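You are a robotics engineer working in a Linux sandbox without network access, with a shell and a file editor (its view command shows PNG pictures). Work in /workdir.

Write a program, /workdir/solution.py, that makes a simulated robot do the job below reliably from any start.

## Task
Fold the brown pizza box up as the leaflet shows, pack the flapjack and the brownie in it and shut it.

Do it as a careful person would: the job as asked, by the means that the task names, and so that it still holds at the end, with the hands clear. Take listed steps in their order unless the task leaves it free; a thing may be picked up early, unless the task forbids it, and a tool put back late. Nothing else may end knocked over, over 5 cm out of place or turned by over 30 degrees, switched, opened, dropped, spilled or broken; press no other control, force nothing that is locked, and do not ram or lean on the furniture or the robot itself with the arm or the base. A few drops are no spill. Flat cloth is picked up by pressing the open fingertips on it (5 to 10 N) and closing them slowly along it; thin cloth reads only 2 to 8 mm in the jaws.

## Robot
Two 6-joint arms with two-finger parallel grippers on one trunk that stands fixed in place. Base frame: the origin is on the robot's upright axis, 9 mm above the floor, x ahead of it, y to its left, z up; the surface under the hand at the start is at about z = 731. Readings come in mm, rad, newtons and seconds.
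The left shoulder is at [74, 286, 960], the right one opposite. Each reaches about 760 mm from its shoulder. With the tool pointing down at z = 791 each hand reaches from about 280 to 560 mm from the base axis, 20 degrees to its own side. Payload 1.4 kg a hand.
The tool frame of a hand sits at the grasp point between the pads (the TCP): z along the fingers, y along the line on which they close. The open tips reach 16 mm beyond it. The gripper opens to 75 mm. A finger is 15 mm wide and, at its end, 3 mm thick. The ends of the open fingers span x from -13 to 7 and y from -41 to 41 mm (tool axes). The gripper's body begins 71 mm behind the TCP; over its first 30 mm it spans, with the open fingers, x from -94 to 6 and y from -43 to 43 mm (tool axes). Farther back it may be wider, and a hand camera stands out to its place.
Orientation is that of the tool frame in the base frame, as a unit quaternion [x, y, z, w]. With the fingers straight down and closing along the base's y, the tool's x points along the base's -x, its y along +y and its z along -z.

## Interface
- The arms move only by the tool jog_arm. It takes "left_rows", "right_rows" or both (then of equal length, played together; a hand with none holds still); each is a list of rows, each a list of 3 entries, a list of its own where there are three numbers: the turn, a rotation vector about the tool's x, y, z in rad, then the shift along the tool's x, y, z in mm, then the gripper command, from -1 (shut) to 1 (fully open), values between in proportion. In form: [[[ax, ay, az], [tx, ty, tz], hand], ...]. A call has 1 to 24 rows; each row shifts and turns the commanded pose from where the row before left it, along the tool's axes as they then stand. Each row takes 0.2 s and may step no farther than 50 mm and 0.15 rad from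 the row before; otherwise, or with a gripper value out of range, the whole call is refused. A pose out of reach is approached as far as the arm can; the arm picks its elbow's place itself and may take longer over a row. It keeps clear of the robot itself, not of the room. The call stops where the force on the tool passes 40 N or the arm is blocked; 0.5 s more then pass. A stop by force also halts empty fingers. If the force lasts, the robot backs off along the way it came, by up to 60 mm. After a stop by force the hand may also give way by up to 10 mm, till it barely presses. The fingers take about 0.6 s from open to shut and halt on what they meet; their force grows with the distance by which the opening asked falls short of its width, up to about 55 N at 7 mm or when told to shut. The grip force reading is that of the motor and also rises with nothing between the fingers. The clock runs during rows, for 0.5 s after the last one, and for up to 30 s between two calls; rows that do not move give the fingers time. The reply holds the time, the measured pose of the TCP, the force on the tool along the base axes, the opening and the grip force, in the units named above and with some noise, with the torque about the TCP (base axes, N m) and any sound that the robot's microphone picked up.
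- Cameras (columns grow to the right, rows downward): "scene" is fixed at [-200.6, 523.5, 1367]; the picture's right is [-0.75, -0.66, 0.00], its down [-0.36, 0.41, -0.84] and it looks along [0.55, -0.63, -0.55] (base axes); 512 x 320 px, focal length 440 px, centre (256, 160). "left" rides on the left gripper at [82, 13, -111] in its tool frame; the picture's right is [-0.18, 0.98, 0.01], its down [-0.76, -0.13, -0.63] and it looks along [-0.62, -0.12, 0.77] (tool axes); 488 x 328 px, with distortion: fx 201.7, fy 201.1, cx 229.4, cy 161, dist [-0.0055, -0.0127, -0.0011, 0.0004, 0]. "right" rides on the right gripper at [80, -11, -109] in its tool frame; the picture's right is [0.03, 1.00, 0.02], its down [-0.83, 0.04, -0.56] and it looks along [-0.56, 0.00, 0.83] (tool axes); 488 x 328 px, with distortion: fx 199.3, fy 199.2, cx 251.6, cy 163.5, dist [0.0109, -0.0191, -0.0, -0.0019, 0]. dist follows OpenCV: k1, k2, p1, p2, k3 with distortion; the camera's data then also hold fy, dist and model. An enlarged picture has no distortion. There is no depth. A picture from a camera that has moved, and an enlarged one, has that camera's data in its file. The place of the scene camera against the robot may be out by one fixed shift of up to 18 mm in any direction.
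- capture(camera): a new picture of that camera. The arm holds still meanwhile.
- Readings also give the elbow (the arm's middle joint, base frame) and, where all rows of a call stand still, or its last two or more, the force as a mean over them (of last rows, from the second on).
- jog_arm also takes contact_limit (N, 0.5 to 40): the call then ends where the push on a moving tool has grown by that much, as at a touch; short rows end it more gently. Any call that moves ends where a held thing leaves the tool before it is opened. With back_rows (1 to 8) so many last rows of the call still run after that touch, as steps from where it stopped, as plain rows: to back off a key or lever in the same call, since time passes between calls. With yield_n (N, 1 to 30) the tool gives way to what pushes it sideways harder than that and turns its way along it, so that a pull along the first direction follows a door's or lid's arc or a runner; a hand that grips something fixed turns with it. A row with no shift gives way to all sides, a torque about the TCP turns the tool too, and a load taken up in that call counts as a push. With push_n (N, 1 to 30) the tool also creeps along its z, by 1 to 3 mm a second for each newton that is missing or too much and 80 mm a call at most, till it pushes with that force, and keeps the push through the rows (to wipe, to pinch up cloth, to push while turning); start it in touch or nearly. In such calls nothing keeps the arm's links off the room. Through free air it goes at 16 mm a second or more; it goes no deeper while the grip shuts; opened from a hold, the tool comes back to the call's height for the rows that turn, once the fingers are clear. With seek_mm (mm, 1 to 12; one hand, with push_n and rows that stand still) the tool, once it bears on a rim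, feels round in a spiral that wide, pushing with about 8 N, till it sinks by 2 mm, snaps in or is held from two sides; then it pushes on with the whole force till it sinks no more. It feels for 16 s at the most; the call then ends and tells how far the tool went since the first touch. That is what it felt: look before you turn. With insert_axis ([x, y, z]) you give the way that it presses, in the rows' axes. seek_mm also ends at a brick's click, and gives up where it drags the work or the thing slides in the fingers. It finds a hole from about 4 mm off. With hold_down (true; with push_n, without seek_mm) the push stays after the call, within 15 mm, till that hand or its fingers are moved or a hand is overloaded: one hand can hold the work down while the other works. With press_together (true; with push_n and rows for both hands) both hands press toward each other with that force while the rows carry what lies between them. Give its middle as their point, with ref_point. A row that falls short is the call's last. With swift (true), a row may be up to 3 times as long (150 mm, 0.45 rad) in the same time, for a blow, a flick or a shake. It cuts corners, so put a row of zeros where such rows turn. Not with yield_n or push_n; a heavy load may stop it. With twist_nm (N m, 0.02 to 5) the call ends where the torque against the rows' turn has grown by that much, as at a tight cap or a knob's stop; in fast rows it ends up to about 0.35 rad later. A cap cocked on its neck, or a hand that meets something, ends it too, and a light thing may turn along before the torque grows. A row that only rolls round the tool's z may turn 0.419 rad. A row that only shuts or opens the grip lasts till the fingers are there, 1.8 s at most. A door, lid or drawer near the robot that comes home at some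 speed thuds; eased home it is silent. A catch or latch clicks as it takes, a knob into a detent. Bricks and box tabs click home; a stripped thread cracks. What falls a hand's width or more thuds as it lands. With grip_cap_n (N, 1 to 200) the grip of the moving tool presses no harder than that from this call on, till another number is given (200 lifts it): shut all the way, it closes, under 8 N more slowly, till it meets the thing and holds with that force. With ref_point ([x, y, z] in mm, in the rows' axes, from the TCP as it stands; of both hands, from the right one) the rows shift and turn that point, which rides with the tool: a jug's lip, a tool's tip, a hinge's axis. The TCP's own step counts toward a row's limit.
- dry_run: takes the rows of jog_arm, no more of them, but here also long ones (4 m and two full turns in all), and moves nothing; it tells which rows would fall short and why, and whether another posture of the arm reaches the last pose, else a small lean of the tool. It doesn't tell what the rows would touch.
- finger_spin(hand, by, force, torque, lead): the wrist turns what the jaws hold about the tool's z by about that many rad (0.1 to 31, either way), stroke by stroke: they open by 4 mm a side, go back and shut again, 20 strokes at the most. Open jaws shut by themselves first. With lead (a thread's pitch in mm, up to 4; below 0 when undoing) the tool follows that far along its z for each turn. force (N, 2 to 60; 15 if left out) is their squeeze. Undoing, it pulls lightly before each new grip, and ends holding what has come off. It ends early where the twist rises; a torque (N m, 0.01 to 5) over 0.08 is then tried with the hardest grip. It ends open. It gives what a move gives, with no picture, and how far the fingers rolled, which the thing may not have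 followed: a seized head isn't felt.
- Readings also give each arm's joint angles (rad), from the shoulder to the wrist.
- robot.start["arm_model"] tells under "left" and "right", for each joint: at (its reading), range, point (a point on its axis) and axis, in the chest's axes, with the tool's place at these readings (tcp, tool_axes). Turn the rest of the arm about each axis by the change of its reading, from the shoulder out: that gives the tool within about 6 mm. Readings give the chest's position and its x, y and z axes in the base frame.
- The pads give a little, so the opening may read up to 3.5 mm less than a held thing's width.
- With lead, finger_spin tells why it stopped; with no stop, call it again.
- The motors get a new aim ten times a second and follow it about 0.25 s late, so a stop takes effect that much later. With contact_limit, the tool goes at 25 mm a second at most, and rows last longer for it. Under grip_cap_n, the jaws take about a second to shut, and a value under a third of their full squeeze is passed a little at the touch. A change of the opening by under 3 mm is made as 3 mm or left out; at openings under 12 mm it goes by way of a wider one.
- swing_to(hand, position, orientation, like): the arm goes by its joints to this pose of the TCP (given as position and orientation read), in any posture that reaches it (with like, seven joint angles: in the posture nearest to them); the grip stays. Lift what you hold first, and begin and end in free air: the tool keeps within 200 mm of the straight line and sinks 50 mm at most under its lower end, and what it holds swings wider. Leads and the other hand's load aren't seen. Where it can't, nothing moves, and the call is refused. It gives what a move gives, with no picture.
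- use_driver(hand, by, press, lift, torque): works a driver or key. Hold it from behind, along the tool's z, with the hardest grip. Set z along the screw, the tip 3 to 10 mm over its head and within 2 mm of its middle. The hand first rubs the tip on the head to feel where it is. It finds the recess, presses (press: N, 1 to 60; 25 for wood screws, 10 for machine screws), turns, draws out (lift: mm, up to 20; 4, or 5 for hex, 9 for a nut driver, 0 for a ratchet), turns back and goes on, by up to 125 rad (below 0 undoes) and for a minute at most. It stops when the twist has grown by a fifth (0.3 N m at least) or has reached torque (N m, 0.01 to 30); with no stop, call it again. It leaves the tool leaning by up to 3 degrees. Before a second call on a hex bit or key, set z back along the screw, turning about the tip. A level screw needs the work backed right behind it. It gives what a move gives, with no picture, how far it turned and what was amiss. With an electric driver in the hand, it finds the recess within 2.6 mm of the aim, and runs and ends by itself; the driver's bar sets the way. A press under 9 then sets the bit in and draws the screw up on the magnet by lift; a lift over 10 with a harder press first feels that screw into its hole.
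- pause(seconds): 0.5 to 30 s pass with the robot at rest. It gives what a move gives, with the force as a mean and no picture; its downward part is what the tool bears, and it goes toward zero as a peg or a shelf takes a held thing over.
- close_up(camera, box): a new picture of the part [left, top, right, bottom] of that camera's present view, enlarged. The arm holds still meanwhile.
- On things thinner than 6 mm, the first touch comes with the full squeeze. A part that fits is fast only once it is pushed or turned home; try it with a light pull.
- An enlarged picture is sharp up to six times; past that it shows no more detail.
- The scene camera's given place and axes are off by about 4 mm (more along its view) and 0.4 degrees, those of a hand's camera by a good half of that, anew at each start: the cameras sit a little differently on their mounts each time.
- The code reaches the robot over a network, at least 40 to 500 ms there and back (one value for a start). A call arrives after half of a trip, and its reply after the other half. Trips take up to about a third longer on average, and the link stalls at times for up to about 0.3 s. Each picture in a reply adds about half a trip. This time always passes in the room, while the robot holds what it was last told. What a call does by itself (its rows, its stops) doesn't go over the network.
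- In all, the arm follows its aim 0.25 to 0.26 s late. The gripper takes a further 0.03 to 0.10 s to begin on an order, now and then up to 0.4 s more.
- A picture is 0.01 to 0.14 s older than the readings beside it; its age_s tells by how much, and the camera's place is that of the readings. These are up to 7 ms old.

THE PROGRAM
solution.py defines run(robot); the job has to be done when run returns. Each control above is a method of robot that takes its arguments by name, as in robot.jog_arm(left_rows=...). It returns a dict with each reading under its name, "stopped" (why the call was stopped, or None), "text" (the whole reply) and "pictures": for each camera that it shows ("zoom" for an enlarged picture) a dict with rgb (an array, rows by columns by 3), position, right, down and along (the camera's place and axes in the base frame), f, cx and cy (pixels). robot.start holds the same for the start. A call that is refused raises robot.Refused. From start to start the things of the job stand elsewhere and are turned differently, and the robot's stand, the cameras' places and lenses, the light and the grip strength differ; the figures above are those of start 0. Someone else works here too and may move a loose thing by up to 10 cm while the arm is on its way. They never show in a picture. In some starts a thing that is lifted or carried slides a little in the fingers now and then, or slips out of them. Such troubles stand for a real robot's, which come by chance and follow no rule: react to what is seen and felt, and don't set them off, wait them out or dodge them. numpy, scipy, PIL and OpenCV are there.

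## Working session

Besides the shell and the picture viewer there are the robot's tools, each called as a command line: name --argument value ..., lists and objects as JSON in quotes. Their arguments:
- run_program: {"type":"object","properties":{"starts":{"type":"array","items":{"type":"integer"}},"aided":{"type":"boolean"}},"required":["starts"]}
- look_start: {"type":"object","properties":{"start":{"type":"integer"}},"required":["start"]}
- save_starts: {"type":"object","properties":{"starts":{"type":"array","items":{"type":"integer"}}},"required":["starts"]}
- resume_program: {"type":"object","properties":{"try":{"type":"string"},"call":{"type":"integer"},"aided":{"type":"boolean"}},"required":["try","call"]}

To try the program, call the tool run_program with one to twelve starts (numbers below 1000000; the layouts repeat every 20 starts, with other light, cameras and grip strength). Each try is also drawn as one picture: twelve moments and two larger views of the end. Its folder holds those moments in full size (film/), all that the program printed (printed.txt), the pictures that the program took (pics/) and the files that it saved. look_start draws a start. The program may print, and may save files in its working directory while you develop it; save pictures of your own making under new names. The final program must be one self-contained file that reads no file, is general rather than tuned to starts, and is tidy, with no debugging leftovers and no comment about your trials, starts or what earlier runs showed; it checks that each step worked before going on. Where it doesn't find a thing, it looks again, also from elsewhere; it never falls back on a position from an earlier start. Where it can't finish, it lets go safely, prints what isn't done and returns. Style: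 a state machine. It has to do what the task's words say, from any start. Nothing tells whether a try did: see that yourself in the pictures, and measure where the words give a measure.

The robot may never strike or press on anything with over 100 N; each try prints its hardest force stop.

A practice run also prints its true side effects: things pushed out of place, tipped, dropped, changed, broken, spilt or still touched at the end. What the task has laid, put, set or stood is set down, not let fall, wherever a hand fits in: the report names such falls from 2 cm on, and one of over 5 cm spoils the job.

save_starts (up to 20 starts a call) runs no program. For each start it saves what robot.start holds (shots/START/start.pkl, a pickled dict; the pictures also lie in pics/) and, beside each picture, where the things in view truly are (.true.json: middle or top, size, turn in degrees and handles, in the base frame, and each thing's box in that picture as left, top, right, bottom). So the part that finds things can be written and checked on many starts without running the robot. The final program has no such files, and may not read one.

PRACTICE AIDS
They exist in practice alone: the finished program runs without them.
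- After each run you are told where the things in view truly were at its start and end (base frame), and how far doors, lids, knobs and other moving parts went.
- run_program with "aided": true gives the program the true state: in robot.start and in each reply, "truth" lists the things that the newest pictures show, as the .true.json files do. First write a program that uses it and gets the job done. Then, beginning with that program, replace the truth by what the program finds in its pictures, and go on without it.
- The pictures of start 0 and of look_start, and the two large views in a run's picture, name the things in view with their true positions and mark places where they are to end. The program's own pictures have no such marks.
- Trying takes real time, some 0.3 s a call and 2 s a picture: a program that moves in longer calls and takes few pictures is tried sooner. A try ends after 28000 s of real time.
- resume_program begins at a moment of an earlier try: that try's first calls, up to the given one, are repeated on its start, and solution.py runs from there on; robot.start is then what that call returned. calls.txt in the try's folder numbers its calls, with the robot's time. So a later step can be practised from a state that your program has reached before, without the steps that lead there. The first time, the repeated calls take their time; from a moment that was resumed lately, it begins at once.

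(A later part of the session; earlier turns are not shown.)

```bash
cd /workdir && ls -la . dev old old/dev5 && wc -l dev/*.py
```

```text
.:
total 196
drwxr-xr-x 10 agent agent   4096 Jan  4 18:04 .
drwxr-xr-x 22 root  root    4096 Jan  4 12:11 ..
drwxr-xr-x  2 agent agent   4096 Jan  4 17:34 __pycache__
-rw-r--r--  1 agent agent    461 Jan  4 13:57 build.py
-rwxr-xr-x  1 agent agent    196 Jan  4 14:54 d.sh
drwxr-xr-x  2 agent agent   4096 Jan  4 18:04 dev
-rw-r--r--  1 agent agent   1519 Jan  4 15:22 mock.py
drwxr-xr-x  2 agent agent   4096 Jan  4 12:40 my
drwxr-xr-x  3 agent agent   4096 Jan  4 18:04 old
drwxr-xr-x  2 agent agent   4096 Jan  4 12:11 pics
drwxr-xr-x 51 agent agent   4096 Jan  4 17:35 runs
drwxr-xr-x 42 agent agent   4096 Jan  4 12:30 shots
-rw-r--r--  1 agent agent    431 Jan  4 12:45 show.py
-rw-r--r--  1 agent agent 127399 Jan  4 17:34 solution.py
drwxr-xr-x  3 agent agent   4096 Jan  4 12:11 start0

dev:
total 124
drwxr-xr-x  2 agent agent  4096 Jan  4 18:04 .
drwxr-xr-x 10 agent agent  4096 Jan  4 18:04 ..
-rw-r--r--  1 agent agent  7686 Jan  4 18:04 arm.py
-rw-r--r--  1 agent agent  4908 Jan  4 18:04 belief.py
-rw-r--r--  1 agent agent  3777 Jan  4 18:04 box.py
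-rw-r--r--  1 agent agent  2498 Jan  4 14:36 clear.py
-rw-r--r--  1 agent agent  7504 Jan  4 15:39 dbg.py
-rw-r--r--  1 agent agent  1709 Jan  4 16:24 e10.py
-rw-r--r--  1 agent agent  4503 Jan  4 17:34 e11.py
-rw-r--r--  1 agent agent 14669 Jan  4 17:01 fold.py
-rw-r--r--  1 agent agent  4666 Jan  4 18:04 kin.py
-rw-r--r--  1 agent agent  7776 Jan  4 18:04 look.py
-rw-r--r--  1 agent agent  4067 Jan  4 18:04 pack.py
-rw-r--r--  1 agent agent 11233 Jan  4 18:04 rig.py
-rw-r--r--  1 agent agent 15579 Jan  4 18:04 see.py
-rw-r--r--  1 agent agent  1220 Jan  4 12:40 truth.py
-rw-r--r--  1 agent agent   792 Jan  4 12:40 viz.py

old:
total 20
drwxr-xr-x  3 agent agent 4096 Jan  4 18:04 .
drwxr-xr-x 10 agent agent 4096 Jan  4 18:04 ..
-rw-r--r--  1 agent agent  461 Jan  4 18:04 build.py
drwxr-xr-x  2 agent agent 4096 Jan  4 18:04 dev5
-rw-r--r--  1 agent agent 1519 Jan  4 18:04 mock.py

old/dev5:
total 188
drwxr-xr-x 2 agent agent  4096 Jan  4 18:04 .
drwxr-xr-x 3 agent agent  4096 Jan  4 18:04 ..
-rw-r--r-- 1 agent agent  1187 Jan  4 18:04 a1.py
-rw-r--r-- 1 agent agent  1235 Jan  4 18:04 a2.py
-rw-r--r-- 1 agent agent  2148 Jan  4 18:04 a3.py
-rw-r--r-- 1 agent agent   803 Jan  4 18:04 a4.py
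-rw-r--r-- 1 agent agent  1139 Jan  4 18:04 a5.py
-rw-r--r-- 1 agent agent   607 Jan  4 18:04 a6.py
-rw-r--r-- 1 agent agent   728 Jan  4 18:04 a7.py
-rw-r--r-- 1 agent agent  1758 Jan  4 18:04 a8.py
-rw-r--r-- 1 agent agent  7745 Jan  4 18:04 arm.py
-rw-r--r-- 1 agent agent  3550 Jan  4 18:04 box.py
-rw-r--r-- 1 agent agent  2498 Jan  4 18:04 clear.py
-rw-r--r-- 1 agent agent  7504 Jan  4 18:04 dbg.py
-rw-r--r-- 1 agent agent   939 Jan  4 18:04 e1.py
-rw-r--r-- 1 agent agent  1709 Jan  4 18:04 e10.py
-rw-r--r-- 1 agent agent  4503 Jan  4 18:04 e11.py
-rw-r--r-- 1 agent agent  1766 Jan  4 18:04 e2.py
-rw-r--r-- 1 agent agent  1646 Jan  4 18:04 e3.py
-rw-r--r-- 1 agent agent  1964 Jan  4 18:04 e4.py
-rw-r--r-- 1 agent agent  1308 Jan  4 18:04 e5.py
-rw-r--r-- 1 agent agent  3907 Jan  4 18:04 e6.py
-rw-r--r-- 1 agent agent  3216 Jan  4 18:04 e7.py
-rw-r--r-- 1 agent agent  1439 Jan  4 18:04 e8.py
-rw-r--r-- 1 agent agent  2751 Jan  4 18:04 e9.py
-rw-r--r-- 1 agent agent 14669 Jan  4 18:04 fold.py
-rw-r--r-- 1 agent agent  2013 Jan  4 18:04 fric.py
-rw-r--r-- 1 agent agent  4278 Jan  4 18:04 kin.py
-rw-r--r-- 1 agent agent   771 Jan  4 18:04 lags.py
-rw-r--r-- 1 agent agent  2164 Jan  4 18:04 lib0.py
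-rw-r--r-- 1 agent agent 16627 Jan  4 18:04 rig.py
-rw-r--r-- 1 agent agent 12060 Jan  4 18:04 see.py
-rw-r--r-- 1 agent agent  1220 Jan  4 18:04 truth.py
-rw-r--r-- 1 agent agent   792 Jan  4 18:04 viz.py
  152 dev/arm.py
   90 dev/belief.py
   82 dev/box.py
   55 dev/clear.py
  129 dev/dbg.py
   29 dev/e10.py
   67 dev/e11.py
  305 dev/fold.py
  133 dev/kin.py
  158 dev/look.py
   94 dev/pack.py
  223 dev/rig.py
  295 dev/see.py
   20 dev/truth.py
   14 dev/viz.py
 1846 total
```

```bash
cd /workdir && cat dev/kin.py dev/box.py dev/clear.py
```

```text
import re
import numpy as np
import cv2
from scipy.spatial.transform import Rotation

JOINTS = [0, 1, 3, 4, 5, 6]


def cos(degrees):
    return np.cos(np.radians(degrees))


def sin(degrees):
    return np.sin(np.radians(degrees))


def polar(radius, degrees):
    return radius * np.array([cos(degrees), sin(degrees)])


def turn(vector):
    """Rotation matrix of a rotation vector."""
    return cv2.Rodrigues(np.asarray(vector, float))[0]


def turn_vector(matrix):
    return Rotation.from_matrix(matrix).as_rotvec()


def frame(rotation=np.eye(3), origin=(0, 0, 0)):
    T = np.eye(4)
    T[:3, :3], T[:3, 3] = rotation, origin
    return T


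def about(point, axis, angle):
    """Rigid turn about a line."""
    R = turn(np.asarray(axis) * angle)
    return frame(R, point - R @ point)


def inverse(T):
    return frame(T[:3, :3].T, -T[:3, :3].T @ T[:3, 3])


def apply(T, points):
    return np.asarray(points, float) @ T[:3, :3].T + T[:3, 3]


def unit(vector):
    vector = np.asarray(vector, float)
    return vector / np.linalg.norm(vector, axis=-1, keepdims=True)


def twist(T):
    return np.r_[turn_vector(T[:3, :3]), T[:3, 3]]


def shifted(x):
    """The frame that has this twist."""
    return frame(turn(x[:3]), x[3:6])


def lying(x, y, yaw, height):
    return frame(turn([0, 0, yaw]), [x, y, height])


def blend(A, B, share):
    """The pose that lies a share of the way from A to B."""
    return frame(A[:3, :3] @ turn(share * turn_vector(A[:3, :3].T @ B[:3, :3])),
                 A[:3, 3] + share * (B[:3, 3] - A[:3, 3]))


class Chain:
    """Kinematics of one arm: a yaw joint, three parallel pitch joints, a side tilt and a roll."""

    def __init__(self, model, chest):
        points = np.array(model["point"])[JOINTS] + chest
        axes = unit(np.array(model["axis"])[JOINTS])
        tool = frame(np.array(model["tool_axes"]).T, np.array(model["tcp"]) + chest)
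        for j, angle in enumerate(np.array(model["at"])[JOINTS]):
            back = about(points[j], axes[j], -angle)
            points[j + 1:] = apply(back, points[j + 1:])
            axes[j + 1:] = axes[j + 1:] @ back[:3, :3].T
            tool = back @ tool
        self.points, self.axes = points, np.round(axes)
        self.tool = frame(np.round(tool[:3, :3]), tool[:3, 3])
        self.limits = np.array(model["range"])[JOINTS]
        wrist = np.array([points[3, 0], points[3, 1], points[4, 2]])
        self.wrist = apply(inverse(self.tool), wrist)

    def links(self, q):
        """The rigid motion of each link away from the zero posture."""
        T, moved = np.eye(4), []
        for point, axis, angle in zip(self.points, self.axes, q):
            T = T @ about(point, axis, angle)
            moved.append(T)
        return moved

    def pose(self, q):
        return self.links(q)[-1] @ self.tool

    def jacobian(self, q, point=(0, 0, 0)):
        """Motion (mm, rad; base axes) of a point of the tool for each joint's turn."""
        moved = self.links(q)
        tip = apply(moved[-1] @ self.tool, point)
        axes = np.array([T[:3, :3] @ a for T, a in zip(moved, self.axes)])
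        points = np.array([apply(T, p) for T, p in zip(moved, self.points)])
        return np.vstack([np.cross(axes, tip - points).T, axes.T])

    def solve(self, T):
        """Joint angles for a tool pose, elbow up; they may lie outside the joints' ranges."""
        P, R = self.points, T[:3, :3]
        w = apply(T, self.wrist) - [P[0, 0], P[0, 1], P[1, 2]]
        yaw = np.arctan2(w[1], w[0])
        local = turn([0, 0, -yaw]) @ R
        z = local[:, 2]
        pitch = np.arctan2(z[0], z[2]) % (2 * np.pi)
        tilt = np.arccos(np.clip(z[1] * self.tool[1, 2], -1, 1))
        rest = (turn([0, pitch, 0]) @ turn(self.axes[4] * tilt)).T @ local @ self.tool[:3, :3].T
        roll = np.arctan2(rest[0, 2], rest[0, 0]) * self.axes[5, 1]
        last = P[4, 2] - P[3, 2]
        out = np.hypot(w[0], w[1]) - (P[1, 0] - P[0, 0]) - last * np.sin(pitch)
        up = w[2] - last * np.cos(pitch)
        upper, fore = P[2, 2] - P[1, 2], np.linalg.norm(P[3] - P[2])
        bend = np.arccos(np.clip((out ** 2 + up ** 2 - upper ** 2 - fore ** 2) / (2 * upper * fore), -1, 1))
        shoulder = np.arctan2(out, up) - np.arctan2(fore * np.sin(bend), upper + fore * np.cos(bend))
        elbow = bend - np.arctan2(P[3, 0] - P[2, 0], P[3, 2] - P[2, 2])
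        return np.array([yaw * self.axes[0, 2], shoulder, elbow, pitch - shoulder - elbow, tilt, roll])

    def margin(self, q):
        """Angle left to the nearest joint end or to the stretched elbow."""
        return min((q - self.limits[:, 0]).min(), (self.limits[:, 1] - q).min(), q[2] - 0.5)
from kin import *  #DEV

# The blank, in mm, lying flat: u runs across it, v toward its front, from the middle of its floor.
CARD = 3.0
SIDE_U, SIDE_END = 86.5, 134.5
FLOOR_V, EAR_V = 91.5, 88.3
TOP_V, INNER_V, INNER_END = 139.5, 146.5, 192.0
LID_V, FLAP_V, FLAP_END = -139.7, -313.0, -352.6
WING_U, WING_END = 82.4, 121.9


def across(*corners):
    """Outline that is symmetric across the blank, from its corners on the +u side."""
    return list(corners) + [(-u, v) for u, v in reversed(corners)]


def blank_panels():
    """name: (parent, point on the crease, direction from the crease into the panel, outline)."""
    panels = {
        "floor": (None, None, None, across((SIDE_U, -FLOOR_V), (SIDE_U, FLOOR_V))),
        "front": ("floor", (0, FLOOR_V), (0, 1), across((SIDE_U, FLOOR_V), (87.8, 97), (87.8, TOP_V))),
        "top": ("front", (0, TOP_V), (0, 1), across((83.5, TOP_V), (83.5, INNER_V))),
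        "inner": ("top", (0, INNER_V), (0, 1), across(
            (83.5, INNER_V), (80, INNER_END), (64.5, INNER_END), (63.5, 195), (31.5, 195), (30.5, INNER_END))),
        "back": ("floor", (0, -FLOOR_V), (0, -1), across((SIDE_U, -FLOOR_V), (SIDE_U, LID_V))),
        "lid": ("back", (0, LID_V), (0, -1), across((WING_U, LID_V), (WING_U, FLAP_V))),
        "flap": ("lid", (0, FLAP_V), (0, -1), across((77, FLAP_V), (65.5, FLAP_END))),
    }
    for tag, s in (("+", 1), ("-", -1)):
        def mirrored(*corners):
            return [(s * u, v) for u, v in corners]
        panels["side" + tag] = ("floor", (s * SIDE_U, 0), (s, 0), mirrored(
            (SIDE_U, -EAR_V), (SIDE_END, -EAR_V), (SIDE_END, EAR_V), (SIDE_U, EAR_V)))
        panels["front ear" + tag] = ("side" + tag, (s * 111, EAR_V), (0, 1), mirrored(
            (90, EAR_V), (90, 147.5), (122.5, 147.5), (132.6, 128), (132.6, EAR_V)))
        panels["back ear" + tag] = ("side" + tag, (s * 111, -EAR_V), (0, -1), mirrored(
            (90, -EAR_V), (90, -143.3), (122.5, -143.3), (132.6, -124), (132.6, -EAR_V)))
        panels["wing" + tag] = ("lid", (s * WING_U, -240), (s, 0), mirrored(
            (WING_U, -146.5), (90.5, -148), (100, -154.5), (108, -165), (WING_END, -190), (WING_END, -291),
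            (WING_U, -306)))
    return panels


PANELS = blank_panels()
CREASES = [name for name in PANELS if name != "floor"]


def panel_frames(angles):
    """Where each panel of the flat blank goes when the creases stand at these angles (degrees)."""
    frames = {"floor": np.eye(4)}
    for name in CREASES:
        parent, point, (du, dv), _ = PANELS[name]
        hinge = about(np.array([*point, CARD / 2]), (dv, -du, 0), np.radians(angles.get(name, 0.0)))
        frames[name] = frames[parent] @ hinge
    return frames


def carried_by(creases):
    """The panels that move when these creases bend."""
    moved = []
    for name in CREASES:
        if name in creases or PANELS[name][0] in moved:
            moved.append(name)
    return moved


def camera_frame(picture):
    axes = np.array([picture["right"], picture["down"], picture["along"]]).T
    return frame(Rotation.from_matrix(axes).as_matrix(), picture["position"])


def to_pixels(picture, points):
    """Pixel columns and rows of points that are given in the camera's own axes."""
    xy = points[..., :2] / np.maximum(points[..., 2:], 1.0)
    if picture.get("dist") is not None:
        k1, k2, p1, p2, k3 = picture["dist"]
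        x, y = xy[..., 0], xy[..., 1]
        r2 = np.minimum(x * x + y * y, 2.6)
        gain = 1 + r2 * (k1 + r2 * (k2 + r2 * k3))
        xy = np.stack([x * gain + 2 * p1 * x * y + p2 * (r2 + 2 * x * x),
                       y * gain + p1 * (r2 + 2 * y * y) + 2 * p2 * x * y], -1)
    return xy * [picture["f"], picture.get("fy", picture["f"])] + [picture["cx"] - 0.5, picture["cy"] - 0.5]
from box import *  #DEV


def beads(a, b, radius_a, radius_b=None):
    """Spheres (x, y, z, radius) in a row from a to b."""
    radius_b = radius_a if radius_b is None else radius_b
    count = int(np.linalg.norm(np.subtract(b, a)) / (0.5 * (radius_a + radius_b) + 3)) + 2
    return np.linspace([*a, radius_a], [*b, radius_b], count)


FINGER = np.vstack([
    beads((4.5, 1.3, 14.7), (3, 3, -14), 1.3, 3), beads((-4.5, 1.3, 14.7), (-48, 4, -30), 1.3, 4),
    beads((-48, 4, -30), (-88, 6, -54), 4, 6), beads((3, 3, -14), (3, 3, -56), 3), beads((3, 3.5, -14), (2, 20, -56), 3, 4),
    beads((-12, 3.3, -8), (-25, 12, -50), 3.3, 12), beads((0, 18, -62), (-88, 10, -62), 7)])
PALM = np.vstack([beads((x, -33, -80), (x, 33, -80), 14) for x in (-7, -32, -57, -82)]
                 + [beads((-44, 0, -110), (-44, 0, -175), 31)])


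def arm_spheres(arm, q, opening):
    """The fingers, and the rest of the hand and arm, as spheres at these joint readings."""
    T, chain = arm.corrected(q), arm.chain
    lens = arm.lens[:3, 3] - 11 * arm.lens[:3, 2]
    finger = FINGER + [0, opening / 2, 0, 0]
    hand = np.vstack([finger, finger * [1, -1, 1, 1], PALM, beads((-15, 0, lens[2]), lens, 6), [[*lens, 17]]])
    hand[:, :3] = apply(T, hand[:, :3])
    moved = chain.links(q)
    elbow, wrist, motor = (apply(moved[j], chain.points[j]) + arm.errors[3:6] for j in (2, 3, 4))
    motor += moved[4][:3, :3] @ [-20, 0, 0]
    return np.vstack([hand, beads(elbow, wrist, 42), [[*motor, 38]]])


def panel_gaps(spheres, frames):
    """For each panel, the distance from it of each sphere (box axes)."""
    gaps = {}
    for name, T in frames.items():
        local = apply(inverse(T), spheres[:, :3])
        normals, offsets = HULLS[name]
        beside = np.maximum((local[:, :2] @ normals.T + offsets).max(1), 0)
        gaps[name] = np.hypot(beside, np.maximum(np.abs(local[:, 2] - CARD / 2) - CARD / 2, 0)) - spheres[:, 3]
    return gaps


def sphere_gap(some, others):
    return (cdist(some[:, :3], others[:, :3]) - some[:, 3:] - others[:, 3]).min()


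def trunk_gap(spheres):
    """Distance from the shelf that the arms stand on."""
    out = np.abs(spheres[:, :3] - [0, 0, 840]) - [150, 440, 25]
    return (np.linalg.norm(np.maximum(out, 0), axis=1) + np.minimum(out.max(1), 0) - spheres[:, 3]).min()


from scipy.spatial import ConvexHull
from scipy.spatial.distance import cdist
HULLS = {name: (lambda e: (e[:, :2], e[:, 2]))(ConvexHull(panel[3]).equations) for name, panel in PANELS.items()}
```

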